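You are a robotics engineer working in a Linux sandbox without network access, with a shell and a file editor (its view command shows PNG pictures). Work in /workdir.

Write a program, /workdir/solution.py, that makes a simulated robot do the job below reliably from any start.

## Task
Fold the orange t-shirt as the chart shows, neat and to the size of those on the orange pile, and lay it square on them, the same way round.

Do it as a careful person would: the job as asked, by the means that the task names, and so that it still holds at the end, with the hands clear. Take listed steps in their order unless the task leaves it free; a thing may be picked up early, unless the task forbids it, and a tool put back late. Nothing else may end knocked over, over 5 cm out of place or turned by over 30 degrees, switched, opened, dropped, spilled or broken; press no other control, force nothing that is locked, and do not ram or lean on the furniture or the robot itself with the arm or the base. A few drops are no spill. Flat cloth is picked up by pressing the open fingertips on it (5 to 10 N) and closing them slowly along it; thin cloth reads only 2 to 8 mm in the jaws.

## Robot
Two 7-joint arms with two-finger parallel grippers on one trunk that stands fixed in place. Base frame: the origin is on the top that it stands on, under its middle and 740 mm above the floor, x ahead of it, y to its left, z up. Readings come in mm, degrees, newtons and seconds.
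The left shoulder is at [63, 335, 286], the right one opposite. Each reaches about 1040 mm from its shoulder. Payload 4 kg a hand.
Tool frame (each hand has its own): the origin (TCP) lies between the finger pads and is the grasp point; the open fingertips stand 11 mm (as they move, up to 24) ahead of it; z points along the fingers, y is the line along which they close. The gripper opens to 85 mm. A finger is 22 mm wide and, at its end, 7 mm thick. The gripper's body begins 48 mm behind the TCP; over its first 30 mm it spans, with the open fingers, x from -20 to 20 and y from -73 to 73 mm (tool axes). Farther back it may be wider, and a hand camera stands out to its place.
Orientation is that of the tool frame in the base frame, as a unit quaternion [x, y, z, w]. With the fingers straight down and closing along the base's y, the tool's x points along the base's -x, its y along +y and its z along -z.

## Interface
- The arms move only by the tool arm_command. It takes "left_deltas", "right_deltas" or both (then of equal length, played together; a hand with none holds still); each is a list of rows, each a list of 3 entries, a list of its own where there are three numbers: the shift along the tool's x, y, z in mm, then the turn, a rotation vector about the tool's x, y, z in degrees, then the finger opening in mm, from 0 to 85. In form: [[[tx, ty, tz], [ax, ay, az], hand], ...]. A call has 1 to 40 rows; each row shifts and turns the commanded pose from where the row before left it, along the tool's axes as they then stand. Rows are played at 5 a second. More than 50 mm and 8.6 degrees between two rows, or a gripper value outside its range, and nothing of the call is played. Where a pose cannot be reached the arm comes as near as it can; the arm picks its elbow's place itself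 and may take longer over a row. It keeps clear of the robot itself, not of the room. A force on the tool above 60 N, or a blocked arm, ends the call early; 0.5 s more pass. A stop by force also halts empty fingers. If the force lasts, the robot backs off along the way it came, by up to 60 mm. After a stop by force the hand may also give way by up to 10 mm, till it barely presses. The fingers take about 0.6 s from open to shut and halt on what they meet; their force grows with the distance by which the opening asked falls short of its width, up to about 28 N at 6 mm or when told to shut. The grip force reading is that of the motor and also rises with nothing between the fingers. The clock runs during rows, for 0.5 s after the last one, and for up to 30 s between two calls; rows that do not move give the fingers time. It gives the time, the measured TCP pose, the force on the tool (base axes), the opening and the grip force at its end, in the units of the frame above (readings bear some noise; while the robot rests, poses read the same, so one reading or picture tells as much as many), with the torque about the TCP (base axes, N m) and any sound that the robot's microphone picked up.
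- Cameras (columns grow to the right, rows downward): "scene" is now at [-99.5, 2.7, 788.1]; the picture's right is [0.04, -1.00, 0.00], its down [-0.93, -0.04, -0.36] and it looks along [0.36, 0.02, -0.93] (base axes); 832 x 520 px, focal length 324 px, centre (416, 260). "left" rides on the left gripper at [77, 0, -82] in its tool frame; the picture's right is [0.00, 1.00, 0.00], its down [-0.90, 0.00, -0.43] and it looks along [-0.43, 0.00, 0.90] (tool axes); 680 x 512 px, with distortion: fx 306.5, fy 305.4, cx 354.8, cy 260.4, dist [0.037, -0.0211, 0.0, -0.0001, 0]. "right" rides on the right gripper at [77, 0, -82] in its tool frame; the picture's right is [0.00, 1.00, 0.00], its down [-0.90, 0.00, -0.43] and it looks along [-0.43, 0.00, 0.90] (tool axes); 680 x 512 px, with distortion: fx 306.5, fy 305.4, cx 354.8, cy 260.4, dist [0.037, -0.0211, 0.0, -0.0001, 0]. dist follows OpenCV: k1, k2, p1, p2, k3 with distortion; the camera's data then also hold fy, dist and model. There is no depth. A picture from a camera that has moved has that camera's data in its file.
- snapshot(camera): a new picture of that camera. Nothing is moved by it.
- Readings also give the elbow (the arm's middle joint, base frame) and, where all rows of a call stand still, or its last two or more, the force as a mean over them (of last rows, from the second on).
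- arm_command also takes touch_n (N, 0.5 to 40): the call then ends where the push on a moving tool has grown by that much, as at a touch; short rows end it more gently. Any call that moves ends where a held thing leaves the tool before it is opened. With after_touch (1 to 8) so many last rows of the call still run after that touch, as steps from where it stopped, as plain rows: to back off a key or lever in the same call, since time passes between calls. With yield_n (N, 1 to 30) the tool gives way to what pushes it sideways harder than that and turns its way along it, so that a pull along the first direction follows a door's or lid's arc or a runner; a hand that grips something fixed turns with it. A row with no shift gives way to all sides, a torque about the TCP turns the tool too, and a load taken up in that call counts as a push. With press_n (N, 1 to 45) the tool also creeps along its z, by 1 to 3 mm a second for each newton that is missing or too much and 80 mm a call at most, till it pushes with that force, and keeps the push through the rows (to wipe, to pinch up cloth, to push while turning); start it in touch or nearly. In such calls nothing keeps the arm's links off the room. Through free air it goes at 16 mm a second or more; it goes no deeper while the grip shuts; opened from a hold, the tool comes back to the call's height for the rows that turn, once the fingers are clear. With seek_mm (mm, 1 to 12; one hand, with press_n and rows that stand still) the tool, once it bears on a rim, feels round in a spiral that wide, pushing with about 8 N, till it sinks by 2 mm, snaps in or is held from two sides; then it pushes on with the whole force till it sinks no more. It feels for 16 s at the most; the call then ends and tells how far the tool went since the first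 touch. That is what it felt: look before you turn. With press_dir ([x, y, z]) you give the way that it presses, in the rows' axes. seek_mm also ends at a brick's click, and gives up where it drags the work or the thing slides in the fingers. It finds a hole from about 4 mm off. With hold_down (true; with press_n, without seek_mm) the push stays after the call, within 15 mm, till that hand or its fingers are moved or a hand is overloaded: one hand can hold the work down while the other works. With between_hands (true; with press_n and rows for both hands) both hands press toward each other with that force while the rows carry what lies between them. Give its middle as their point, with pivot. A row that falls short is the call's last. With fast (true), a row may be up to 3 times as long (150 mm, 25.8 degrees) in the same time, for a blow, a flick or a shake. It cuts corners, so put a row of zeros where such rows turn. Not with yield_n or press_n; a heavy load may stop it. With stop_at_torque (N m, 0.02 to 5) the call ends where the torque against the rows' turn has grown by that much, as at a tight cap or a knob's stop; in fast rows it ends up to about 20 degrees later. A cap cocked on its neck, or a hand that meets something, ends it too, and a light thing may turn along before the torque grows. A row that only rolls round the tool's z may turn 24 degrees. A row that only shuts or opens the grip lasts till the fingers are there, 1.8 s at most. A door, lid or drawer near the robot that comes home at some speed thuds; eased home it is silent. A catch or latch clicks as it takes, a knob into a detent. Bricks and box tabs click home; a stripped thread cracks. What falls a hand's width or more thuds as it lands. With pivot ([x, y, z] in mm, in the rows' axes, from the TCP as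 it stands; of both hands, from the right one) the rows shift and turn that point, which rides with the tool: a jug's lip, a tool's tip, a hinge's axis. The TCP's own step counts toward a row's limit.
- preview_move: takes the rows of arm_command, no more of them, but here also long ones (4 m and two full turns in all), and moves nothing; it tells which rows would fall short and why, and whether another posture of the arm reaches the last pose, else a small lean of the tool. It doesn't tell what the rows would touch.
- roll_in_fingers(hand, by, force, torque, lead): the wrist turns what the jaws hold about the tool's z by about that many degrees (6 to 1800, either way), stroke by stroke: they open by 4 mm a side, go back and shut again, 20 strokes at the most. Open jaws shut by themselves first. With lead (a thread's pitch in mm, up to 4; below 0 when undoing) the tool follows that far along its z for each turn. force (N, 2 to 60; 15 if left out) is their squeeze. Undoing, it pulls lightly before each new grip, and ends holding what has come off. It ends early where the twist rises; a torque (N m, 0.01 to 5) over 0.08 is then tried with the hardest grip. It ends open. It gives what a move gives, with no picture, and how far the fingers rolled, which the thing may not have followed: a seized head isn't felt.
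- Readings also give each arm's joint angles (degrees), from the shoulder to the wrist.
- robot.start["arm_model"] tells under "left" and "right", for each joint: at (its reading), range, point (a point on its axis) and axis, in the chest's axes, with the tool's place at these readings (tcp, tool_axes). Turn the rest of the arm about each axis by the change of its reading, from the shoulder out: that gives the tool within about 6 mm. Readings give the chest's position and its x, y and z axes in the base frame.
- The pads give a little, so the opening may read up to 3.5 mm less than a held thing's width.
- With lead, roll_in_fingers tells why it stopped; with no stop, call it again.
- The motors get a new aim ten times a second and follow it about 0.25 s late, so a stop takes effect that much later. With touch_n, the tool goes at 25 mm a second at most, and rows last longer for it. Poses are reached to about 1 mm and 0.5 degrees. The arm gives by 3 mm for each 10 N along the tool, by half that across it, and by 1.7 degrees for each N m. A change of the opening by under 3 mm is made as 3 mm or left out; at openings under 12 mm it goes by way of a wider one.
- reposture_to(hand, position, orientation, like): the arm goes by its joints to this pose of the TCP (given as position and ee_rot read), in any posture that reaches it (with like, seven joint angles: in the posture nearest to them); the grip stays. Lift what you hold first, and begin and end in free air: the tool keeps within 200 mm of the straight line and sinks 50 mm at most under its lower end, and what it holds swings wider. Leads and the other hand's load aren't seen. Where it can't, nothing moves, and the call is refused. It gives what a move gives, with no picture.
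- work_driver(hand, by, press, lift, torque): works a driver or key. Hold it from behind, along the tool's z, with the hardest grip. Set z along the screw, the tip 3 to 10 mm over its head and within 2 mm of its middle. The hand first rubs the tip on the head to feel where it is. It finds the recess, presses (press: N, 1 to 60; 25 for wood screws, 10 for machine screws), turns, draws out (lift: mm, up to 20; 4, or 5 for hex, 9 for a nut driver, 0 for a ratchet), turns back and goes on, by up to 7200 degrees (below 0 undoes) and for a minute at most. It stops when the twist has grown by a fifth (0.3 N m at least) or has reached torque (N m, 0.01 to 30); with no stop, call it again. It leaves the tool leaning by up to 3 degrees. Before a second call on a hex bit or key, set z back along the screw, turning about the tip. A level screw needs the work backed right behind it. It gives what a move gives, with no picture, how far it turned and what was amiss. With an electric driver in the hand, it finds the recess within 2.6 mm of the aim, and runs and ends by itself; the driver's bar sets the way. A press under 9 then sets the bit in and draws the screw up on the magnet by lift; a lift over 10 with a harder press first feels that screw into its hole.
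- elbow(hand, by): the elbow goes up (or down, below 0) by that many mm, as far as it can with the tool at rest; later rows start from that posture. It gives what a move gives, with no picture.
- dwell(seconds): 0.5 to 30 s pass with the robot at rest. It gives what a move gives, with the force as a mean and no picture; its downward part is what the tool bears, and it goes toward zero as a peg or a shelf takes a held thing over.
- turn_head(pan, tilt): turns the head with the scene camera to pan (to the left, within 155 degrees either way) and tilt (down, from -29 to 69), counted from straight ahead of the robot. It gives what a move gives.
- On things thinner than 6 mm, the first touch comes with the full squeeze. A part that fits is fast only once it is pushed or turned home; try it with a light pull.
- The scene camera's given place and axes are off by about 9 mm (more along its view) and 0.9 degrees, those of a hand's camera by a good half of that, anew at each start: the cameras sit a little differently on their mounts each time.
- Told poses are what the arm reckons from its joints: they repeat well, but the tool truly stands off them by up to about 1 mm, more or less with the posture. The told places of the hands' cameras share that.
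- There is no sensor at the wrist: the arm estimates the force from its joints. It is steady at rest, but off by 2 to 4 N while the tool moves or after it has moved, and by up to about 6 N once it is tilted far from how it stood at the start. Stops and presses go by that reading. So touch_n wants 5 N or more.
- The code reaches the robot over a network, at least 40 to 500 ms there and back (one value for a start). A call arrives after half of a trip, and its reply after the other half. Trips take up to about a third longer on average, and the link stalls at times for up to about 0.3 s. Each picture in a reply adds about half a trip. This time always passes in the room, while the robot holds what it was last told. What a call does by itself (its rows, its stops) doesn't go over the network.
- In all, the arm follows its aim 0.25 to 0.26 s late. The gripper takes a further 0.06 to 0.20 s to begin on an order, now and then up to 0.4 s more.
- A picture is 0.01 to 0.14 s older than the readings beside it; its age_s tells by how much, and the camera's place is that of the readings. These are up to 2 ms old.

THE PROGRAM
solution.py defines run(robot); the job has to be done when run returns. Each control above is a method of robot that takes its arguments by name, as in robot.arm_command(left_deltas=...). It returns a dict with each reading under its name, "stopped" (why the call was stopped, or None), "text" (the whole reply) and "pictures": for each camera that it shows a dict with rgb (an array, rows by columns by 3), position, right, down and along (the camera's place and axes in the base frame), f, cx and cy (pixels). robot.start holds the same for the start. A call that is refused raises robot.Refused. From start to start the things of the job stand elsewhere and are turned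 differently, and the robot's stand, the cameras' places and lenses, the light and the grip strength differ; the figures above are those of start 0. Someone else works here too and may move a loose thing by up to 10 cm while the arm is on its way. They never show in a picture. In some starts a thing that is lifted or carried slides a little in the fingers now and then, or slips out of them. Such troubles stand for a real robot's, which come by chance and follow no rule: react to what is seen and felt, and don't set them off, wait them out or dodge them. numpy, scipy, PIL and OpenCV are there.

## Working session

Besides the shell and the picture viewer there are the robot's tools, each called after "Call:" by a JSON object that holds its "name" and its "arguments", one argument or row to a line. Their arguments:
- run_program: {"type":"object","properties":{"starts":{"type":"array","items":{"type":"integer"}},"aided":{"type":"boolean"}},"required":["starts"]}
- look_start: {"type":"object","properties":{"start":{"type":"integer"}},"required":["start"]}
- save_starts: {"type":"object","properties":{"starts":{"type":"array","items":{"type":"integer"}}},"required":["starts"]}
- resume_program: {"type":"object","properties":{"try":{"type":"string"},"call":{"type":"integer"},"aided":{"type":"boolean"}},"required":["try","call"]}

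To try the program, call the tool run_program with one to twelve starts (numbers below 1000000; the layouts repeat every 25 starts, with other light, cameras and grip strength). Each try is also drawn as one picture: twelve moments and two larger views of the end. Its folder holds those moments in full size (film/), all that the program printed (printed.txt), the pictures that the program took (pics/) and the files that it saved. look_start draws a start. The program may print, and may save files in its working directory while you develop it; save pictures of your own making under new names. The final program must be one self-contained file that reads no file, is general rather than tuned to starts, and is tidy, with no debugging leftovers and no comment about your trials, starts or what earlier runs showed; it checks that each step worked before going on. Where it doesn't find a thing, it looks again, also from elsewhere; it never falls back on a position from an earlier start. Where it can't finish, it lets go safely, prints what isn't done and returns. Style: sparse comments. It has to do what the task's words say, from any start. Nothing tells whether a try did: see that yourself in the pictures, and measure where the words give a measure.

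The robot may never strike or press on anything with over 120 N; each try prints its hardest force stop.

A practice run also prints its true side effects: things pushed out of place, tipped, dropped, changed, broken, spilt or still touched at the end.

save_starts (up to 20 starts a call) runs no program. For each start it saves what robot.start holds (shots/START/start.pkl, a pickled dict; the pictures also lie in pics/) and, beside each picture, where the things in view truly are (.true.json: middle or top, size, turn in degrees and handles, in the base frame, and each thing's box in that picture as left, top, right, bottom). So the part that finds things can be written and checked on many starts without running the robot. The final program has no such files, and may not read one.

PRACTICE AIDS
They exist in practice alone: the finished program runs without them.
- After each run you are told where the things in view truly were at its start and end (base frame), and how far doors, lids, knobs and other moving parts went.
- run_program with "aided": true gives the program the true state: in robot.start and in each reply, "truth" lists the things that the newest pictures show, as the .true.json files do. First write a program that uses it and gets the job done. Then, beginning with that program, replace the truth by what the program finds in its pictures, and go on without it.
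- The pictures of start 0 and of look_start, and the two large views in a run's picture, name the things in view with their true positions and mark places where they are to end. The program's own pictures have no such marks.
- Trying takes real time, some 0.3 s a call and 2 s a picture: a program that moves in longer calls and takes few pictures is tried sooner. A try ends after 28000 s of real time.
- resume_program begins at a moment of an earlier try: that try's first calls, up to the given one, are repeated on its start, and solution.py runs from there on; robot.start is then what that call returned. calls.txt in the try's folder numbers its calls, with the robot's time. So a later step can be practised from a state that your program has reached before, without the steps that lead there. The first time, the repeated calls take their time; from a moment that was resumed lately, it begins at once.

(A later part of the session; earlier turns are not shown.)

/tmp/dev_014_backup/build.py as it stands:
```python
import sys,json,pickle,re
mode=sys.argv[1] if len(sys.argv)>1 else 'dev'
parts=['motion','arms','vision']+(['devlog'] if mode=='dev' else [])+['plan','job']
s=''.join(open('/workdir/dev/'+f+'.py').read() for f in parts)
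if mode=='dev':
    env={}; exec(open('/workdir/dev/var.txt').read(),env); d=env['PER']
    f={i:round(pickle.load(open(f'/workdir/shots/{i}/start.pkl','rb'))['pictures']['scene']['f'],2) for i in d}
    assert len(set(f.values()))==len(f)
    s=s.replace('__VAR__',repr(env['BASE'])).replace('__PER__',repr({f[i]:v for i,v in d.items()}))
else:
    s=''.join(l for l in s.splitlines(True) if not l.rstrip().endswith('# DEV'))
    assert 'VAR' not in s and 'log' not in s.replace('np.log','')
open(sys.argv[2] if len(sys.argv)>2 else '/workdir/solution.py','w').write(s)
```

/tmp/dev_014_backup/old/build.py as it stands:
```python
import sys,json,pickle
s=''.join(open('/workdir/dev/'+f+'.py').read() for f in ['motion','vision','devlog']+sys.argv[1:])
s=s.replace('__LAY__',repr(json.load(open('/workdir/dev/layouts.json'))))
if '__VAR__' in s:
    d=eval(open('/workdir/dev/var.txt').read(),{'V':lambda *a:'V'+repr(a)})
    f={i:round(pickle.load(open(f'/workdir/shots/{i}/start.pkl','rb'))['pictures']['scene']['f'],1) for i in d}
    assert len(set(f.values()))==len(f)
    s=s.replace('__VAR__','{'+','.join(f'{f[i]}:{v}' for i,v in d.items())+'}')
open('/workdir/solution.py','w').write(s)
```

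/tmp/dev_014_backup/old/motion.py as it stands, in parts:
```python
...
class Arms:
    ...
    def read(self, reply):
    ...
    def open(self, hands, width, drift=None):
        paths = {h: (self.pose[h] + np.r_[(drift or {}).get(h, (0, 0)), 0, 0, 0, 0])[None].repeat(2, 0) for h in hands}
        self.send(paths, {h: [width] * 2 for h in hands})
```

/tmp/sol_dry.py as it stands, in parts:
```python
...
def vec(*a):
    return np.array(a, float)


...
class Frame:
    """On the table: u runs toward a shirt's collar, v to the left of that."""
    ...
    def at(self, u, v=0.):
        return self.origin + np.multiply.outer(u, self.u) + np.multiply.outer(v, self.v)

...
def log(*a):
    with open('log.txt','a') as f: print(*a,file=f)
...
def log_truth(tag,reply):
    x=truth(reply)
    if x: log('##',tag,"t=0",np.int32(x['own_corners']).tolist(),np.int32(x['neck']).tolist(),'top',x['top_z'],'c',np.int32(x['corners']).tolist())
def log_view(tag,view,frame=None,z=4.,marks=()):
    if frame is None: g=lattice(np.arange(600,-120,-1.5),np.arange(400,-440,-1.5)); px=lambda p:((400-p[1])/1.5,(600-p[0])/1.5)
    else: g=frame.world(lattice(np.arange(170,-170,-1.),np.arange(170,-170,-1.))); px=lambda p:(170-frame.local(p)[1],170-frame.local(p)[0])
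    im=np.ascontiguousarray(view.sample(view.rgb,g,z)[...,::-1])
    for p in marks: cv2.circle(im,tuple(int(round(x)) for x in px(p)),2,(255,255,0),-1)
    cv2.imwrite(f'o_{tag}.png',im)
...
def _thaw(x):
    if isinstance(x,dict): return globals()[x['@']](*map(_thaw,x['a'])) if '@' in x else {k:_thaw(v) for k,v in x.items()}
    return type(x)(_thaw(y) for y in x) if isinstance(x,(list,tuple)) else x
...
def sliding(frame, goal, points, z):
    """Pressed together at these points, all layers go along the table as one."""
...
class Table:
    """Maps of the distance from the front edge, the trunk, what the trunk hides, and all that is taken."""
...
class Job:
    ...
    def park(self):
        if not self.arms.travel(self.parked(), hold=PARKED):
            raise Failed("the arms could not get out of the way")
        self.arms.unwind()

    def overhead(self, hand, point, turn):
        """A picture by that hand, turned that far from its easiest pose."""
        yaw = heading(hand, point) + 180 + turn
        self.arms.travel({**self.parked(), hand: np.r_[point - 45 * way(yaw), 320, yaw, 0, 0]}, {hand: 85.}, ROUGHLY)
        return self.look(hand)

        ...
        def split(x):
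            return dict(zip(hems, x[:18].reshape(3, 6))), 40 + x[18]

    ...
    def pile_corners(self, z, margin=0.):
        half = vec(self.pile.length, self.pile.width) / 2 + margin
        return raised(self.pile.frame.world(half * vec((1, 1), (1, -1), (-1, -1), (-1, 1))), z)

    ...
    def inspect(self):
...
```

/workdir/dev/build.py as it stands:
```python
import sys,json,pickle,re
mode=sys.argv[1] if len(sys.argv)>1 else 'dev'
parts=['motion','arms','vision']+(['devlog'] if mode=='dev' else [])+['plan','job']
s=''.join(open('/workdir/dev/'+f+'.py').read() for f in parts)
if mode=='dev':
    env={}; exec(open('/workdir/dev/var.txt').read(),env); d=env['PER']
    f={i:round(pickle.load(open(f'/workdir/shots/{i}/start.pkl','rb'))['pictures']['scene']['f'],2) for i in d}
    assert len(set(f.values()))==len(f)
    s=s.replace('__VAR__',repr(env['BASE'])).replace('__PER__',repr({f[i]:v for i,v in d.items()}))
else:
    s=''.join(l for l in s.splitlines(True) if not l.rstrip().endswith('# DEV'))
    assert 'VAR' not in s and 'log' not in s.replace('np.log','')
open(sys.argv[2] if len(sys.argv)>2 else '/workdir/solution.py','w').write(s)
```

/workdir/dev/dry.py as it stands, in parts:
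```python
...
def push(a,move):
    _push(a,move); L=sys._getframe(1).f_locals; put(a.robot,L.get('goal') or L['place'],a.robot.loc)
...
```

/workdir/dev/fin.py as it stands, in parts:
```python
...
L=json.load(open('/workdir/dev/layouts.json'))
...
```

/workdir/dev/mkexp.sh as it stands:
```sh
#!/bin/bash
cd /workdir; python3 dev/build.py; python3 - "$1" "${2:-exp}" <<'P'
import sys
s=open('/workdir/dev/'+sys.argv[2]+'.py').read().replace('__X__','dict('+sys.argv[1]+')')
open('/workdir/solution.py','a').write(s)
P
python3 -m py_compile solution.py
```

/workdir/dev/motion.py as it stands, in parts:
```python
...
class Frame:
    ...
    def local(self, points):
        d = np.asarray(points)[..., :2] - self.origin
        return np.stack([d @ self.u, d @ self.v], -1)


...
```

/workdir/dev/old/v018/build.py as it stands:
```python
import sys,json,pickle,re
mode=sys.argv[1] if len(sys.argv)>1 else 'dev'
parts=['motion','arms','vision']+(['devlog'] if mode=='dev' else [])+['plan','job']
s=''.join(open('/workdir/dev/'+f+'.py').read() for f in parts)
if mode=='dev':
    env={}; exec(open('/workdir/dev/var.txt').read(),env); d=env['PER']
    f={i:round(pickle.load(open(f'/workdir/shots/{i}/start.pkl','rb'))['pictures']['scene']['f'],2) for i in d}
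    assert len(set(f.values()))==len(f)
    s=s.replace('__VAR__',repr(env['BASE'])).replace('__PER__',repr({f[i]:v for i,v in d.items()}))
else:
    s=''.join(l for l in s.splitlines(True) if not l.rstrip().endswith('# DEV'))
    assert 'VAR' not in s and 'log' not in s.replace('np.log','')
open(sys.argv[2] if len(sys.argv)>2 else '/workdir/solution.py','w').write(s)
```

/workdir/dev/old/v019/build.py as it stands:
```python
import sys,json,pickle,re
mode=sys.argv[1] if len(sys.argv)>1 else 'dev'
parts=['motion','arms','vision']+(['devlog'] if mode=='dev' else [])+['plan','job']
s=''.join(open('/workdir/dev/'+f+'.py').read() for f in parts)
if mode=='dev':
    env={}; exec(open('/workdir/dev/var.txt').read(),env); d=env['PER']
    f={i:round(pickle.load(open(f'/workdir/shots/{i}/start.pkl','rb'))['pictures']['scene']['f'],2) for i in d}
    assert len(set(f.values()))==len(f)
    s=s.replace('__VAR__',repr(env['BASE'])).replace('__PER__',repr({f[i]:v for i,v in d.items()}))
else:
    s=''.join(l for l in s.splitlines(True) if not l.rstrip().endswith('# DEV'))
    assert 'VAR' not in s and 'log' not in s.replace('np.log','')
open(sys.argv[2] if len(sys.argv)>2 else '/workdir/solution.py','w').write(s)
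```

View /workdir/pics/t.png

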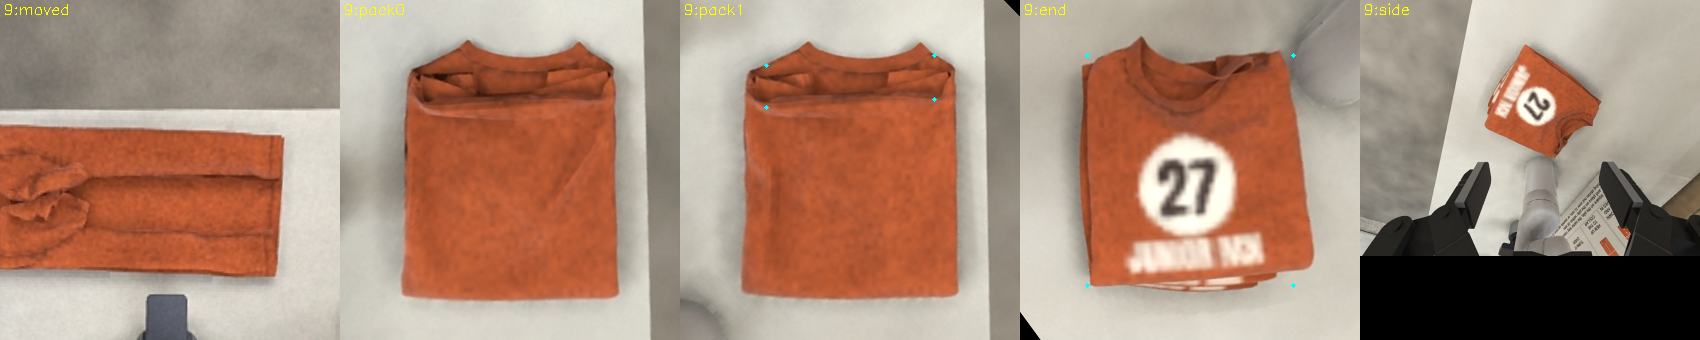

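```bash
cd /workdir; grep -A14 '^## hang' runs/022_start9/log.txt | cut -c1-170; tail -12 runs/022_start9/calls.txt | tr '\n' ';'; ls runs/022_start9/*.pkl
cat > dev/e4.py <<'E'

def load(robot, run, step):
    job = Job(robot); job.__dict__.update(_thaw(_pk.load(open(f'/workdir/runs/{run}/state_{step}.pkl', 'rb')))); job.arms.obstacles = job.obst
    job.table = Table(*job.table_args)
    return job

def show(job, tag):
    view = job.overhead(job.hand, job.pile.frame.origin, 0.)
    log_truth(tag, job.last); log_view(tag, view, job.pile.frame, job.top + 18, job.pile_corners(0.))
    log('  pile', [(x['centre'], x['yaw']) for x in job.last['truth'] if x['name'].startswith('folded')])

def run(robot):
    X = __X__
    log('VAR', X)
    job = load(robot, X['run'], 'inspect()'); arms, P = job.arms, job.pile.frame
    job.park()
    global PUSH
    for n, (du, dv, turn, PUSH) in enumerate(X['moves']):
        arms.push(sliding(P, Frame(P.at(du, dv), P.degrees + turn), vec((-40, -70), (-40, 70)), job.top + 22))
        job.park(); show(job, 'abcdef'[n])
E
bash dev/mkexp.sh "run='022_start9',moves=((-20,0,-4,4.),(20,0,0,7.5))" e4
```

```text
## hang t=0 [[294, -617, 300], [310, -513, 305], [304, -533, 195], [284, -589, 205]] [314, -582, 283] top 307.0 c [[313, -456, 95], [247, -655, 98], [287, -671, 272], [34
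t=443.9 r=569  | l [106,-445,62,89,-18,-16] e5/1 F[2,-2,3] w8.1 | r [59,-596,59,77,16,-3] e2/0 F[5,3,2] w6.7
   elbow left [69,40] 1.7 [73,72,-21,30,-1,68,14]
   elbow right [72,36] 1.5 [-96,23,19,139,-48,32,55]
## laid t=0 [[68, -568, 80], [115, -472, 78], [164, -501, 54], [138, -559, 53]] [97, -533, 62] top 82.0 c [[105, -414, 57], [45, -623, 70], [245, -662, 44], [286, -450, 5
t=448.6 r=607  | l [93,-443,62,90,-23,-15] e1/0 F[1,2,2] w36.0 | r [43,-594,48,77,15,-3] e2/0 F[2,1,0] w36.0
t=449.9 r=619  | l [69,-449,65,96,-43,-21] e3/0 F[4,3,4] w36.5 | r [2,-583,49,77,15,-3] e1/0 F[3,0,-2] w36.0
   elbow left [60,35] 2.1 [67,78,-18,30,-32,70,24]
STEP inspect() at 452.0
t=453.9 r=646  | l [129,-368,132,110,-43,-16] e377/42 F[0,2,1] w36.0 | r [47,-571,141,86,14,-3] e179/27 F[2,0,-1] w36.0
   !! [59,66,-17,43,-31,77,12] [-89,5,26,135,-23,45,38] [129,-368,132,110,-43,-16,47,-571,141,86,14,-3] ["left hand out of reach, approached as far as the arm can: row 4 
t=454.9 r=647  | l [129,-368,134,110,-43,-16] e475/53 F[1,2,2] w36.0 | r [62,-567,154,90,13,-3] e202/32 F[1,0,0] w36.0
   !! [59,66,-17,43,-31,77,13] [-86,2,24,135,-19,47,33] [129,-368,134,110,-43,-16,62,-567,154,90,13,-3] ["left hand out of reach, approached as far as the arm can: row 1 
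t=462.8 r=652  | l [242,69,281,157,-20,-9] e1/1 F[2,2,0] w36.0 | r [212,-525,282,121,7,-1] e1/0 F[2,2,-1] w36.0
   elbow left [178,107] 2.1 [93,17,74,103,-31,90,11]
180 452.0 s elbow;181 453.9 s arm_command;182 454.9 s arm_command;183 462.8 s arm_command;184 464.9 s elbow;185 467.9 s arm_command;186 474.1 s reposture_to;187 476.3 s reposture_to;188 479.0 s arm_command;189 479.2 s snapshot;190 479.5 s snapshot;191 482.3 s arm_command;runs/022_start9/state_bring_round().pkl
runs/022_start9/state_fold_hem().pkl
runs/022_start9/state_inspect().pkl
runs/022_start9/state_stack().pkl
```

Call:
{"name": "resume_program", "arguments": {
  "try": "022_start9",
  "call": 187,
  "aided": true
}}

```text
start 9: the program ran to its end; ended at 524 s after 19 calls; force stops 0; side effects: none; picture: runs/023_start9/film.png
truly, at the start (base frame, mm): orange t-shirt middle [82.0, -166.0, 23.0], its own corners (two of the hem, then the upper outer ends) [[221.0, 3.0, 2.0], [243.0, -324.0, 2.0], [-7.0, -224.0, 1.0], [-25.0, -142.0, 1.0]], the middle of its top edge [25.0, -201.0, 35.0], 38% lying open; folded orange t-shirt middle [149.0, -533.0, 31.0], turned 78.0 degrees; folded orange t-shirt middle [151.0, -532.0, 10.0], turned 76.0 degrees
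truly, at the end (base frame, mm): orange t-shirt middle [148.0, -534.0, 53.0], its own corners (two of the hem, then the upper outer ends) [[31.0, -556.0, 52.0], [47.0, -470.0, 57.0], [149.0, -499.0, 54.0], [126.0, -558.0, 48.0]], the middle of its top edge [38.0, -518.0, 49.0], 27% lying open; folded orange t-shirt middle [149.0, -533.0, 31.0], turned 78.0 degrees; folded orange t-shirt middle [151.0, -532.0, 10.0], turned 76.0 degrees
```

```bash
cd /workdir; d=$(ls -dt runs/* | head -1); echo $d; grep -v -E 'elbow' $d/log.txt | cut -c1-200; r=${d#runs/}; cp runs/022_start9/o_end.png $d/; python3 dev/grid.py ${r%%_*} 9 end,a,b 1.3 1 "(40,380,100,440)"
```

```text
runs/023_start9
VAR {'run': '022_start9', 'moves': ((-20, 0, -4, 4.0), (20, 0, 0, 7.5))}
t=477.3 r=635  | l [380,479,330,205,0,0] e1/0 F[1,1,1] w36.0 | r [380,-479,329,155,0,0] e1/0 F[0,0,1] w36.0
take 186 {'left': '[197,-478,65,227,-27,-29]', 'right': '[172,-609,58,167,0,0]'}
t=481.4 r=638  | l [283,-32,271,217,-14,-16] e1/0 F[1,1,3] w20.0 | r [270,-548,258,161,0,0] e2/1 F[1,1,0] w20.0
t=484.4 r=641  | l [198,-479,116,227,-27,-30] e2/0 F[2,4,1] w20.0 | r [171,-608,108,167,0,0] e1/0 F[0,-1,-1] w20.0
t=485.7 r=645  | l [198,-478,67,228,-27,-30] e1/0 F[3,3,2] w20.0 | r [172,-609,60,167,0,0] e1/0 F[1,-1,1] w20.0
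t=488.4 r=665  | l [221,-488,65,224,2,-22] e2/0 F[2,2,2] w20.0 | r [186,-613,51,163,1,0] e9/0 F[-1,0,3] w20.0
t=492.5 r=676  | l [294,-41,261,215,1,-12] e2/0 F[0,3,1] w20.0 | r [276,-551,250,160,1,0] e1/1 F[-1,-1,-1] w20.0
t=495.6 r=678  | l [383,479,330,205,0,0] e3/0 F[2,0,0] w20.0 | r [380,-479,330,155,0,0] e0/0 F[0,1,-1] w20.0
t=500.1 r=681  | l [380,478,330,205,0,0] e1/0 F[0,1,0] w20.0 | r [166,-573,321,114,0,0] e1/0 F[3,-1,-2] w85.3
## a t=0 [[33, -558, 52], [48, -471, 57], [153, -500, 54], [130, -559, 49]] [41, -520, 49] top 79.0 c [[53, -413, 46], [22, -619, 51], [244, -658, 50], [275, -443, 50]]
  pile [([149.0, -533.0, 31.0], 78.0), ([151.0, -532.0, 10.0], 76.0)]
take 175 {'left': '[197,-478,65,227,-27,-29]', 'right': '[172,-609,58,167,0,0]'}
t=504.6 r=686  | l [286,-32,271,217,-14,-16] e4/0 F[2,2,0] w20.0 | r [170,-592,213,142,0,0] e1/0 F[1,1,-2] w19.7
t=507.7 r=689  | l [197,-478,116,228,-27,-30] e1/0 F[2,2,0] w20.0 | r [173,-609,108,167,0,0] e0/1 F[0,-1,0] w19.7
t=509.2 r=692  | l [198,-479,66,227,-27,-29] e1/0 F[1,2,1] w20.0 | r [172,-609,59,167,0,0] e1/0 F[1,-1,0] w19.7
t=511.9 r=714  | l [174,-479,56,228,-5,-20] e12/0 F[1,1,2] w20.0 | r [155,-606,50,168,2,0] e9/0 F[5,-1,7] w19.7
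   !! [77,72,-6,29,-3,61,-124] [-61,23,15,134,-19,23,80] [174,-479,56,228,-5,-20,155,-606,50,168,2,0] []
t=515.9 r=725  | l [268,-37,262,217,-3,-12] e2/0 F[0,1,0] w20.0 | r [257,-545,251,162,1,0] e4/0 F[0,0,-2] w19.7
t=519.0 r=727  | l [380,479,331,205,0,0] e1/0 F[0,2,2] w20.0 | r [381,-479,331,155,0,0] e2/0 F[1,0,0] w19.7
t=523.9 r=731  | l [380,480,331,205,0,0] e1/0 F[2,1,0] w20.0 | r [167,-571,320,114,0,0] e2/0 F[0,-1,-1] w85.3
## b t=0 [[31, -556, 52], [47, -470, 57], [149, -499, 54], [126, -558, 48]] [38, -518, 49] top 77.0 c [[53, -413, 46], [20, -619, 50], [233, -657, 51], [269, -444, 56]]
  pile [([149.0, -533.0, 31.0], 78.0), ([151.0, -532.0, 10.0], 76.0)]
```

View /workdir/pics/t.png

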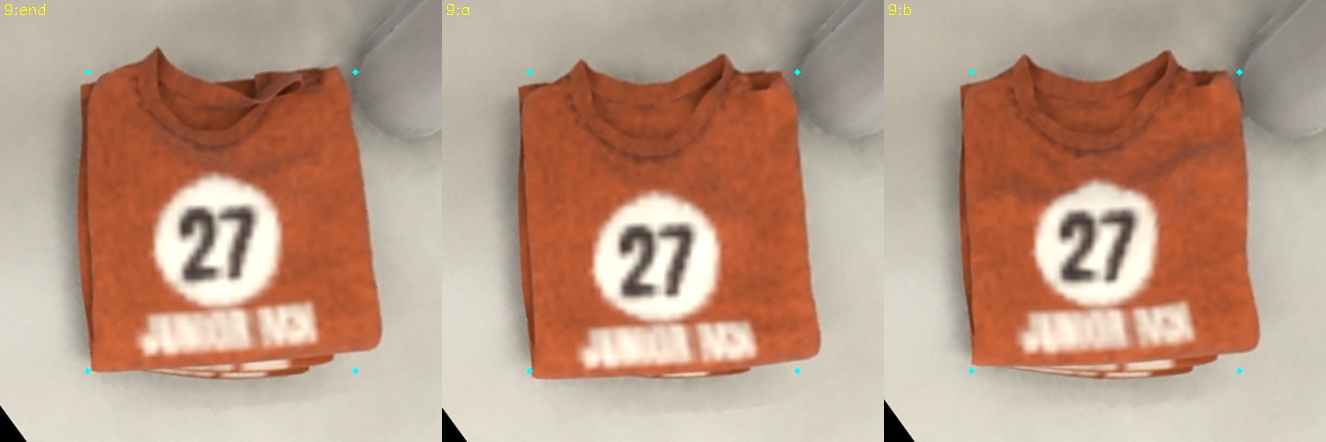

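```bash
cd /workdir; cat dev/fin.py; cat > dev/hang.py <<'E'
import sys,re,glob,json,numpy as np
exec(open('/workdir/dev/motion.py').read())
LAY=json.load(open('/workdir/dev/layouts.json')); D=[]
def hands(x): return {m[0]:np.array(eval(m[1]),float) for m in re.findall(r'\| (\w) (\[.*?\]) e',x)}
for f in sorted(sum((glob.glob(f'/workdir/runs/{r}_start*/log.txt') for r in sys.argv[1:]),[])):
    T=open(f).read().split('\n'); s=int(f.split('start')[1].split('/')[0])%25; P=Frame(LAY[str(s)]['pile'],LAY[str(s)]['pyaw']+90)
    I=[i for i,x in enumerate(T) if x.startswith('## hang')]; E=[x for x in T if x.startswith('## end')]
    if not I or not E: continue
    i=I[-1]; H=hands(next(x for x in T[i::-1] if x.startswith('t=') and len(hands(x))==2))
    c=np.array(eval(T[i].split(' c ')[1]),float); low=c[np.argsort(c[:,2])[:2]]; L=P.local(low); o=np.argsort(L[:,1]); L=L[o]; low=low[o]
    hs=sorted(H.values(),key=lambda p:P.local(p)[1]); e=P.local(np.array(eval(E[-1].split(' c ')[1]),float)); e=e[np.argsort(e[:,0])[:2]]; e=e[np.argsort(e[:,1])]
    fw=[p[4:]@P.u for p in hs]; sd=[p[4:]@P.v for p in hs]; hu=np.array([P.local(p) for p in hs])
    print(f.split('/')[-2][:12].ljust(12),'fwd %3.0f %3.0f side %3.0f %3.0f'%(*fw,*sd),'hand u %4.0f %4.0f v %4.0f %3.0f'%(*hu.T.ravel(),),'| low u %4.0f %4.0f v %4.0f %3.0f z %3.0f %3.0f'%(*L.T.ravel(),*low[:,2]),'| end u %4.0f %4.0f v %4.0f %3.0f'%(*e.T.ravel(),), 'skew %.1f'%np.degrees(np.arctan2(e[0,0]-e[1,0],e[1,1]-e[0,1])))
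E
python3 dev/hang.py 017 018 019 022
```

```text
import sys,re,numpy as np,json,os
# fin.py run starts tags : truth in the pile's frame
L=json.load(open('/workdir/dev/layouts.json'))
for s in sys.argv[2].split(','):
    f=f'/workdir/runs/{sys.argv[1]}_start{s}/log.txt'
    if not os.path.exists(f): continue
    for l in open(f):
        m=re.match(r'## (\w+) t=\S+ (\[\[.*?\]\]) (\[.*?\]) top (\S+) c (.*)',l)
        if not m or m[1] not in sys.argv[3].split(','): continue
        own,neck,top,c=np.array(eval(m[2])),np.array(eval(m[3])),m[4],np.array(eval(m[5]))
        l=L[str(int(s)%25)]; mid=np.array(l['pile']); a=np.radians(l['pyaw']+90); u=np.array([np.cos(a),np.sin(a)])
        v=np.array([-u[1],u[0]]); g=lambda P:' '.join('(%d,%d,%d)'%((p[:2]-mid)@u,(p[:2]-mid)@v,p[2]) for p in P)
        print(s,m[1],'top',top,'hem',g(own[:2]),'cuff',g(own[2:]),'neck',g([neck]),'box',g(c))
018_start0   fwd -26  33 side   0  47 hand u -157 -156 v  -82  75 | low u  -99 -120 v  -84 126 z 131 131 | end u -116  -84 v  -88 136 skew -8.0
018_start1   fwd  -2 -10 side  23   2 hand u -160 -159 v  -77  78 | low u -135 -185 v  -93 111 z 124 103 | end u -111 -101 v -100 131 skew -2.5
018_start13  fwd  -3  -4 side  26  -1 hand u -160 -155 v  -93  76 | low u -142 -109 v -109 116 z 116 104 | end u -114 -111 v -104 121 skew -0.8
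018_start16  fwd -14  -9 side  13   1 hand u -157 -165 v  -79  73 | low u -107 -228 v  -97 -94 z 103  51 | end u -209 -223 v  -58  31 skew 9.3
018_start17  fwd   4 -20 side  47   9 hand u -156 -152 v  -74  86 | low u -189  -99 v  -96 123 z 125  96 | end u -103 -117 v -119 115 skew 3.3
018_start21  fwd -10  -5 side  31   1 hand u -157 -150 v  -90  77 | low u -182 -111 v -101 110 z 128 110 | end u -121 -116 v -106 119 skew -1.3
018_start4   fwd  10  -1 side  28  -0 hand u -164 -161 v  -91  75 | low u -127 -131 v -113 112 z 137 120 | end u  -75 -114 v -122  98 skew 10.0
018_start6   fwd   3 -21 side  11 -19 hand u -162 -159 v  -73  90 | low u -149 -109 v -122 108 z 110 111 | end u -105  -72 v  -97 134 skew -8.1
018_start7   fwd -32  -5 side  35   1 hand u -153 -154 v  -72  95 | low u -188 -107 v -104 106 z 211 105 | end u -126 -111 v -105 121 skew -3.8
018_start8   fwd -13  -9 side  35   7 hand u -156 -158 v  -94  74 | low u -137 -117 v -116 120 z 121 112 | end u -112 -109 v -119 120 skew -0.7
019_start0   fwd   4   1 side  18   3 hand u -181 -176 v  -95  80 | low u -147 -124 v -104 117 z 157 124 | end u -123 -125 v -114 120 skew 0.4
019_start14  fwd  -5   2 side  30   5 hand u -161 -159 v  -94  78 | low u -193 -110 v  -99 120 z 109 111 | end u -112 -114 v -113 121 skew 0.6
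019_start16  fwd  -7  -3 side  11   4 hand u -162 -159 v  -86  83 | low u -125 -174 v  -90 128 z 106 111 | end u -121 -106 v  -90 132 skew -4.0
019_start2   fwd  -3   0 side  27   6 hand u -157 -153 v  -94  80 | low u -115 -163 v  121 122 z 110 220 | end u -110 -110 v -107 117 skew -0.1
019_start23  fwd  10 -18 side   5 -13 hand u -160 -154 v  -76  80 | low u -114 -128 v -105  90 z 119 121 | end u -106 -115 v -109  87 skew 2.5
019_start4   fwd   9   1 side  27   3 hand u -164 -160 v  -94  80 | low u -141 -103 v -112 101 z 255 140 | end u  -94  -98 v -109 116 skew 1.0
019_start6   fwd   3 -14 side  11 -24 hand u -159 -157 v  -76  84 | low u -129 -116 v -113  98 z 147 101 | end u -105  -73 v  -87 133 skew -8.3
019_start9   fwd -16  -1 side  30   8 hand u -155 -154 v  -95  79 | low u -187 -115 v -101 122 z 107  93 | end u -113 -110 v -112 122 skew -0.8
022_start9   fwd -24  -9 side  29   6 hand u -155 -154 v  -76  84 | low u -144 -121 v -109  99 z  95  98 | end u  -98 -113 v -116 101 skew 4.1
```

```bash
cd /workdir; python3 dev/fin.py 019 2,4,6,9,14,16,23 laid,end; python3 dev/fin.py 022 9 laid,end;  python3 dev/fin.py 018 0,1,4,6,7,8,13,17,21 laid,end; cat dev/sweep.py; python3 dev/sweep.py 019 2,4,6,9,14,16,23;  python3 dev/sweep.py 022 9; python3 dev/sweep.py 018 0,1,4,6,7,8,13,17,21
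```

```text
2 laid top 93.0 hem (77,73,78) (61,-74,82) cuff (-1,49,56) (-24,9,46) neck (55,-2,65) box (-111,-106,60) (67,-118,50) (79,119,61) (-110,116,45)
2 end top 76.0 hem (108,72,52) (112,-60,59) cuff (-1,49,57) (-23,9,46) neck (103,5,48) box (-109,-107,60) (116,-108,41) (119,111,50) (-109,116,44)
4 laid top 104.0 hem (65,85,78) (36,-90,83) cuff (5,40,50) (-21,20,50) neck (40,-1,67) box (-96,-108,65) (58,-115,53) (87,107,80) (-98,116,53)
4 end top 79.0 hem (113,88,52) (130,-77,41) cuff (7,41,51) (-19,21,50) neck (112,9,49) box (-94,-109,63) (126,-106,35) (112,122,33) (-98,116,54)
6 laid top 88.0 hem (59,71,75) (69,-70,58) cuff (31,-73,48) (-16,61,52) neck (54,-21,66) box (-119,-111,51) (76,-118,56) (79,117,60) (-117,113,43)
6 end top 74.0 hem (134,58,49) (120,-68,51) cuff (47,-69,50) (20,69,52) neck (128,-21,49) box (117,-108,32) (138,102,26) (-73,133,38) (-105,-87,60)
9 laid top 86.0 hem (72,66,63) (51,-79,73) cuff (-18,-32,51) (-6,71,46) neck (55,4,70) box (64,-123,56) (83,106,71) (-106,127,32) (-115,-109,60)
9 end top 78.0 hem (104,72,51) (101,-59,58) cuff (-17,-32,51) (-5,71,46) neck (93,10,59) box (105,-113,45) (110,110,47) (-109,121,24) (-113,-111,56)
14 laid top 90.0 hem (71,87,73) (57,-109,67) cuff (0,-37,46) (-12,33,53) neck (53,-6,70) box (-112,-113,51) (56,-127,60) (82,116,81) (-114,121,43)
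14 end top 74.0 hem (91,96,51) (105,-95,49) cuff (0,-37,46) (-13,33,54) neck (104,2,49) box (-111,-113,51) (97,-121,37) (95,124,41) (-114,120,43)
16 laid top 100.0 hem (63,62,87) (65,-90,66) cuff (22,-41,46) (3,84,50) neck (57,23,65) box (63,-114,64) (73,121,65) (-105,132,46) (-120,-89,52)
16 end top 75.0 hem (133,63,52) (111,-78,53) cuff (22,-41,47) (5,82,50) neck (82,23,47) box (120,-103,43) (126,110,49) (-105,132,43) (-121,-89,52)
23 laid top 87.0 hem (56,49,68) (62,-64,71) cuff (-10,50,51) (-16,-13,51) neck (49,-21,72) box (-112,-106,45) (76,-107,51) (72,94,52) (-119,90,56)
23 end top 79.0 hem (107,40,57) (108,-53,60) cuff (-7,49,51) (-12,-14,51) neck (91,-20,47) box (-106,-109,53) (115,-107,38) (111,99,45) (-114,87,64)
9 laid top 82.0 hem (71,51,80) (45,-52,78) cuff (-8,-34,54) (5,27,53) neck (50,10,62) box (67,-107,57) (83,109,70) (-120,106,44) (-116,-109,51)
9 end top 92.0 hem (109,44,53) (114,-38,57) cuff (5,-34,54) (14,27,49) neck (98,1,68) box (121,-93,45) (108,106,51) (-113,100,53) (-98,-115,53)
0 laid top 91.0 hem (66,64,50) (70,-60,70) cuff (28,-71,49) (9,35,46) neck (62,16,65) box (-115,-91,57) (66,-111,58) (82,114,67) (-87,136,35)
0 end top 79.0 hem (128,53,56) (98,-55,59) cuff (30,-68,51) (10,36,46) neck (109,16,48) box (-115,-87,62) (94,-103,51) (146,96,48) (-84,135,30)
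1 laid top 93.0 hem (62,50,76) (65,-65,85) cuff (22,-26,46) (-34,21,46) neck (46,8,66) box (-111,-98,61) (59,-110,70) (82,114,55) (-102,130,48)
1 end top 76.0 hem (112,47,57) (104,-49,54) cuff (22,-26,47) (-34,21,46) neck (106,13,52) box (-111,-99,60) (105,-99,54) (127,100,43) (-101,131,44)
4 laid top 94.0 hem (62,53,54) (36,-63,78) cuff (52,-67,48) (-29,2,47) neck (46,13,67) box (-89,-116,47) (73,-101,48) (78,105,62) (-114,105,51)
4 end top 78.0 hem (95,49,58) (133,-35,49) cuff (59,-63,51) (-25,0,47) neck (109,21,50) box (-75,-121,47) (143,-82,37) (114,99,54) (-114,98,53)
6 laid top 94.0 hem (52,56,79) (52,-57,67) cuff (15,-88,55) (-15,84,49) neck (50,-19,68) box (58,-107,60) (72,117,51) (-103,123,39) (-109,-114,48)
6 end top 86.0 hem (134,39,55) (109,-56,75) cuff (20,-85,56) (10,89,50) neck (101,-21,67) box (79,-111,70) (148,83,35) (-72,133,30) (-105,-97,56)
7 laid top 82.0 hem (61,67,63) (66,-60,54) cuff (-33,-40,47) (19,100,49) neck (59,-17,65) box (78,-109,57) (66,111,73) (-110,121,39) (-124,-104,42)
7 end top 77.0 hem (109,67,67) (99,-58,57) cuff (-33,-40,47) (20,100,49) neck (95,-20,50) box (108,-112,44) (117,108,48) (-110,121,39) (-125,-105,40)
8 laid top 93.0 hem (62,49,62) (57,-64,88) cuff (18,-52,49) (11,52,46) neck (52,3,72) box (-111,-119,51) (74,-110,60) (81,107,60) (-110,120,37)
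8 end top 76.0 hem (86,47,54) (102,-51,57) cuff (19,-51,49) (13,52,46) neck (96,6,51) box (-111,-118,52) (110,-102,51) (111,96,49) (-108,120,36)
13 laid top 89.0 hem (69,44,59) (52,-63,82) cuff (28,-58,55) (-18,11,46) neck (52,9,68) box (-113,-103,55) (60,-105,52) (86,104,76) (-110,120,32)
13 end top 78.0 hem (82,41,51) (107,-58,55) cuff (28,-57,56) (-18,11,46) neck (100,7,54) box (-113,-103,55) (105,-108,41) (113,96,59) (-110,120,32)
17 laid top 86.0 hem (73,58,67) (67,-61,78) cuff (-5,-35,51) (-13,76,51) neck (58,-13,68) box (-113,-113,43) (80,-110,68) (75,117,64) (-114,122,42)
17 end top 74.0 hem (91,58,50) (114,-56,53) cuff (8,-37,51) (-12,75,51) neck (114,-4,51) box (-102,-119,48) (115,-109,46) (89,123,57) (-116,115,48)
21 laid top 83.0 hem (67,41,64) (71,-64,75) cuff (25,-57,53) (-31,7,46) neck (59,4,70) box (-121,-105,55) (74,-99,50) (83,101,71) (-117,119,37)
21 end top 76.0 hem (87,37,57) (95,-57,58) cuff (25,-56,53) (-30,8,46) neck (97,4,56) box (-121,-105,54) (102,-102,50) (115,88,54) (-116,118,37)
import sys,re,json,numpy as np
exec(open('/workdir/solution.py').read().split('# ---------------------------------------------------------------- motion')[0])
L=json.load(open('/workdir/dev/layouts.json'))
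for s in sys.argv[2].split(','):
    l=L[str(int(s)%25)]; P=Frame(l['pile'],l['pyaw']+90)
    T=open(f'/workdir/runs/{sys.argv[1]}_start{s}/log.txt').read().split('\n')
    i=[k for k,x in enumerate(T) if x.startswith('## laid')]
    if not i: continue
    i=i[-1]; take=[x for x in T[:i] if x.startswith('take')][-1]; tk=eval(take[take.index('{'):])
    before=[x for x in T[:i] if x.startswith('t=')][-1]; after=[x for x in T[i:] if x.startswith('t=')][:2]
    def get(x,h): m=re.search(r'\| '+h[0]+r' (\[.*?\]) e\S+ F(\[.*?\])',x); return np.array(eval(m[1]),float),eval(m[2])
    box=lambda tag:P.local(np.array(eval([x for x in T if x.startswith('## '+tag)][-1].split(' c ')[1])))
    for h in HANDS:
        p,F=get(before,h); q,F2=get(after[1],h); t=np.array(eval(tk[h]),float); sg=np.sign(P.local(p)[1])
        ax=tool_axes(q); y=ax[:,1]*np.sign(ax[:2,1]@P.u)
        low=min((q[:3]-y*a+b*ax[:,0])[2] for a in (13,20) for b in (-11,11))
        fe=[[int(c[0]) for c in box(tag) if c[0]<0 and c[1]*sg>0] for tag in ('laid','end')]; ce=[int(c[0]) for c in box('end') if c[0]>0 and c[1]*sg>0]
        print(s,h[0],'at',np.int32(P.local(p)),'z',p[2],'fwd %.0f side %.0f (pick %.0f) in %.0f'%(p[4:]@P.u,p[4:]@way(p[3]),t[4:]@way(t[3]),-sg*p[4:]@P.v),'yaw %.0f'%(sg*(wrap(2*(p[3]-P.degrees-90))/2)),'low %.0f'%low,'F',F[2],F2[2],'fold end',fe,'collar',ce)
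2 l at [ 65 -97] z 61.0 fwd 13 side -17 (pick 20) in 15 yaw 11 low 48 F 0 0 fold end [[-111], [-109]] collar [116]
2 r at [73 76] z 59.0 fwd -19 side -1 (pick 27) in -1 yaw -1 low 54 F 2 0 fold end [[-110], [-109]] collar [119]
4 l at [ 44 -98] z 67.0 fwd 31 side -24 (pick 20) in 19 yaw 11 low 50 F -1 -2 fold end [[-96], [-94]] collar [126]
4 r at [65 75] z 59.0 fwd -9 side -3 (pick 28) in -3 yaw -1 low 52 F 2 0 fold end [[-98], [-98]] collar [112]
6 l at [ 72 -79] z 58.0 fwd -2 side -14 (pick -28) in 14 yaw 3 low 47 F 3 5 fold end [[-119], [-105]] collar [117]
6 r at [62 81] z 57.0 fwd -7 side -20 (pick -4) in 19 yaw -15 low 49 F 3 1 fold end [[-117], [-73]] collar [138]
9 l at [ 61 -99] z 65.0 fwd 18 side -11 (pick 20) in 16 yaw -14 low 49 F 2 3 fold end [[-115], [-113]] collar [105]
9 r at [71 76] z 58.0 fwd -16 side -1 (pick 28) in -1 yaw 0 low 51 F 2 0 fold end [[-106], [-109]] collar [110]
14 l at [ 62 -98] z 59.0 fwd 12 side -19 (pick 20) in 17 yaw 11 low 47 F 0 -1 fold end [[-112], [-111]] collar [97]
14 r at [65 76] z 56.0 fwd -19 side 0 (pick 28) in -0 yaw -1 low 51 F 6 -1 fold end [[-114], [-114]] collar [95]
16 l at [ 65 -92] z 58.0 fwd -7 side -9 (pick 4) in 9 yaw 2 low 50 F 0 0 fold end [[-120], [-121]] collar [120]
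16 r at [68 77] z 58.0 fwd -15 side -4 (pick 16) in -7 yaw -11 low 52 F 2 1 fold end [[-105], [-105]] collar [126]
23 l at [ 69 -80] z 60.0 fwd -6 side -21 (pick -28) in 21 yaw 3 low 50 F 3 1 fold end [[-112], [-106]] collar [115]
23 r at [67 75] z 60.0 fwd 6 side -16 (pick -16) in 16 yaw 2 low 52 F 0 0 fold end [[-119], [-114]] collar [111]
9 l at [ 60 -77] z 62.0 fwd 14 side -16 (pick -12) in 19 yaw -11 low 48 F 3 4 fold end [[-116], [-98]] collar [121]
9 r at [74 80] z 59.0 fwd -16 side 1 (pick 4) in 0 yaw -1 low 52 F 2 -2 fold end [[-120], [-113]] collar [108]
0 l at [68 76] z 65.0 fwd 40 side -51 (pick 16) in -44 yaw -11 low 47 F 10 10 fold end [[-87], [-84]] collar [146]
0 r at [ 64 -86] z 56.0 fwd -27 side -1 (pick -0) in 1 yaw 1 low 61 F 4 0 fold end [[-115], [-115]] collar [94]
1 l at [ 65 -81] z 62.0 fwd 7 side -32 (pick -4) in 31 yaw 12 low 53 F 0 -1 fold end [[-111], [-111]] collar [105]
1 r at [70 70] z 61.0 fwd -22 side 4 (pick 12) in -1 yaw -12 low 65 F 5 2 fold end [[-102], [-101]] collar [127]
4 l at [ 58 -94] z 61.0 fwd 37 side -27 (pick 16) in 20 yaw 11 low 43 F -2 2 fold end [[-89], [-75]] collar [143]
4 r at [67 71] z 58.0 fwd -24 side -1 (pick 24) in -1 yaw -1 low 63 F 3 0 fold end [[-114], [-114]] collar [114]
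6 l at [ 63 -75] z 58.0 fwd -4 side -13 (pick -24) in 13 yaw 1 low 53 F 4 1 fold end [[-109], [-105]] collar [79]
6 r at [68 86] z 59.0 fwd -9 side -21 (pick 4) in 19 yaw -17 low 53 F 5 -1 fold end [[-103], [-72]] collar [148]
7 l at [ 73 -73] z 58.0 fwd -1 side 17 (pick 24) in 17 yaw 1 low 50 F 5 1 fold end [[-124], [-125]] collar [108]
7 r at [67 94] z 58.0 fwd -5 side 9 (pick 20) in -9 yaw 8 low 55 F 6 0 fold end [[-110], [-110]] collar [117]
8 l at [ 67 -95] z 61.0 fwd -6 side 37 (pick -12) in 37 yaw -10 low 50 F 4 1 fold end [[-111], [-111]] collar [110]
8 r at [68 71] z 58.0 fwd -23 side 3 (pick 24) in -1 yaw -10 low 60 F 1 0 fold end [[-110], [-108]] collar [111]
13 l at [ 62 -96] z 61.0 fwd 15 side -20 (pick 16) in 17 yaw 11 low 49 F 1 0 fold end [[-113], [-113]] collar [105]
13 r at [73 72] z 61.0 fwd -27 side -1 (pick 24) in -2 yaw -1 low 67 F 2 2 fold end [[-110], [-110]] collar [113]
17 l at [ 72 -77] z 63.0 fwd 13 side -51 (pick -8) in 54 yaw -9 low 46 F 4 2 fold end [[-113], [-102]] collar [115]
17 r at [71 82] z 60.0 fwd -22 side 0 (pick -0) in -0 yaw -1 low 65 F 2 0 fold end [[-114], [-116]] collar [89]
21 l at [ 68 -98] z 57.0 fwd 7 side -18 (pick 16) in 17 yaw 12 low 49 F 2 1 fold end [[-121], [-121]] collar [102]
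21 r at [75 70] z 58.0 fwd -27 side -0 (pick 24) in -1 yaw -1 low 63 F 2 1 fold end [[-117], [-116]] collar [115]
```

```bash
cd /workdir && ls && ls dev && wc -l dev/*.py && cat dev/build.py && cat dev/var.txt
```

```text
__pycache__
dev
pics
runs
shots
solution.py
start0
arms.py
build.py
crease.py
devlog.py
dry.py
dry2.sh
e2.py
e3.py
e4.py
exp.py
fin.py
fitcol.py
fk.py
foot.py
grid.py
grips.py
hang.py
job.py
layouts.json
loc.py
mkexp.sh
mock.py
mont.py
motion.py
old
orth.py
plan.py
probe.py
refus.py
sides.py
sweep.py
tplan.py
util.py
var.txt
vision.py
   392 dev/arms.py
    13 dev/build.py
    18 dev/crease.py
    86 dev/devlog.py
    56 dev/dry.py
    50 dev/e2.py
    20 dev/e3.py
    20 dev/e4.py
    53 dev/exp.py
    13 dev/fin.py
    19 dev/fitcol.py
    23 dev/fk.py
    37 dev/foot.py
    18 dev/grid.py
    15 dev/grips.py
    13 dev/hang.py
   340 dev/job.py
    14 dev/loc.py
    33 dev/mock.py
    11 dev/mont.py
   167 dev/motion.py
    14 dev/orth.py
   242 dev/plan.py
    33 dev/probe.py
    13 dev/refus.py
    19 dev/sides.py
    18 dev/sweep.py
    28 dev/tplan.py
    21 dev/util.py
   263 dev/vision.py
  2062 total
import sys,json,pickle,re
mode=sys.argv[1] if len(sys.argv)>1 else 'dev'
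parts=['motion','arms','vision']+(['devlog'] if mode=='dev' else [])+['plan','job']
s=''.join(open('/workdir/dev/'+f+'.py').read() for f in parts)
if mode=='dev':
    env={}; exec(open('/workdir/dev/var.txt').read(),env); d=env['PER']
    f={i:round(pickle.load(open(f'/workdir/shots/{i}/start.pkl','rb'))['pictures']['scene']['f'],2) for i in d}
    assert len(set(f.values()))==len(f)
    s=s.replace('__VAR__',repr(env['BASE'])).replace('__PER__',repr({f[i]:v for i,v in d.items()}))
else:
    s=''.join(l for l in s.splitlines(True) if not l.rstrip().endswith('# DEV'))
    assert 'VAR' not in s and 'log' not in s.replace('np.log','')
open(sys.argv[2] if len(sys.argv)>2 else '/workdir/solution.py','w').write(s)
BASE=dict(hem=-16,k=(33,32),gather=42,ts=16.,tv=84,hs=(8.,30),hin=20,hz=30,taut=1.04,lay=((218,190),(123,125),(38,60),(-4,22)))
PER={}
```

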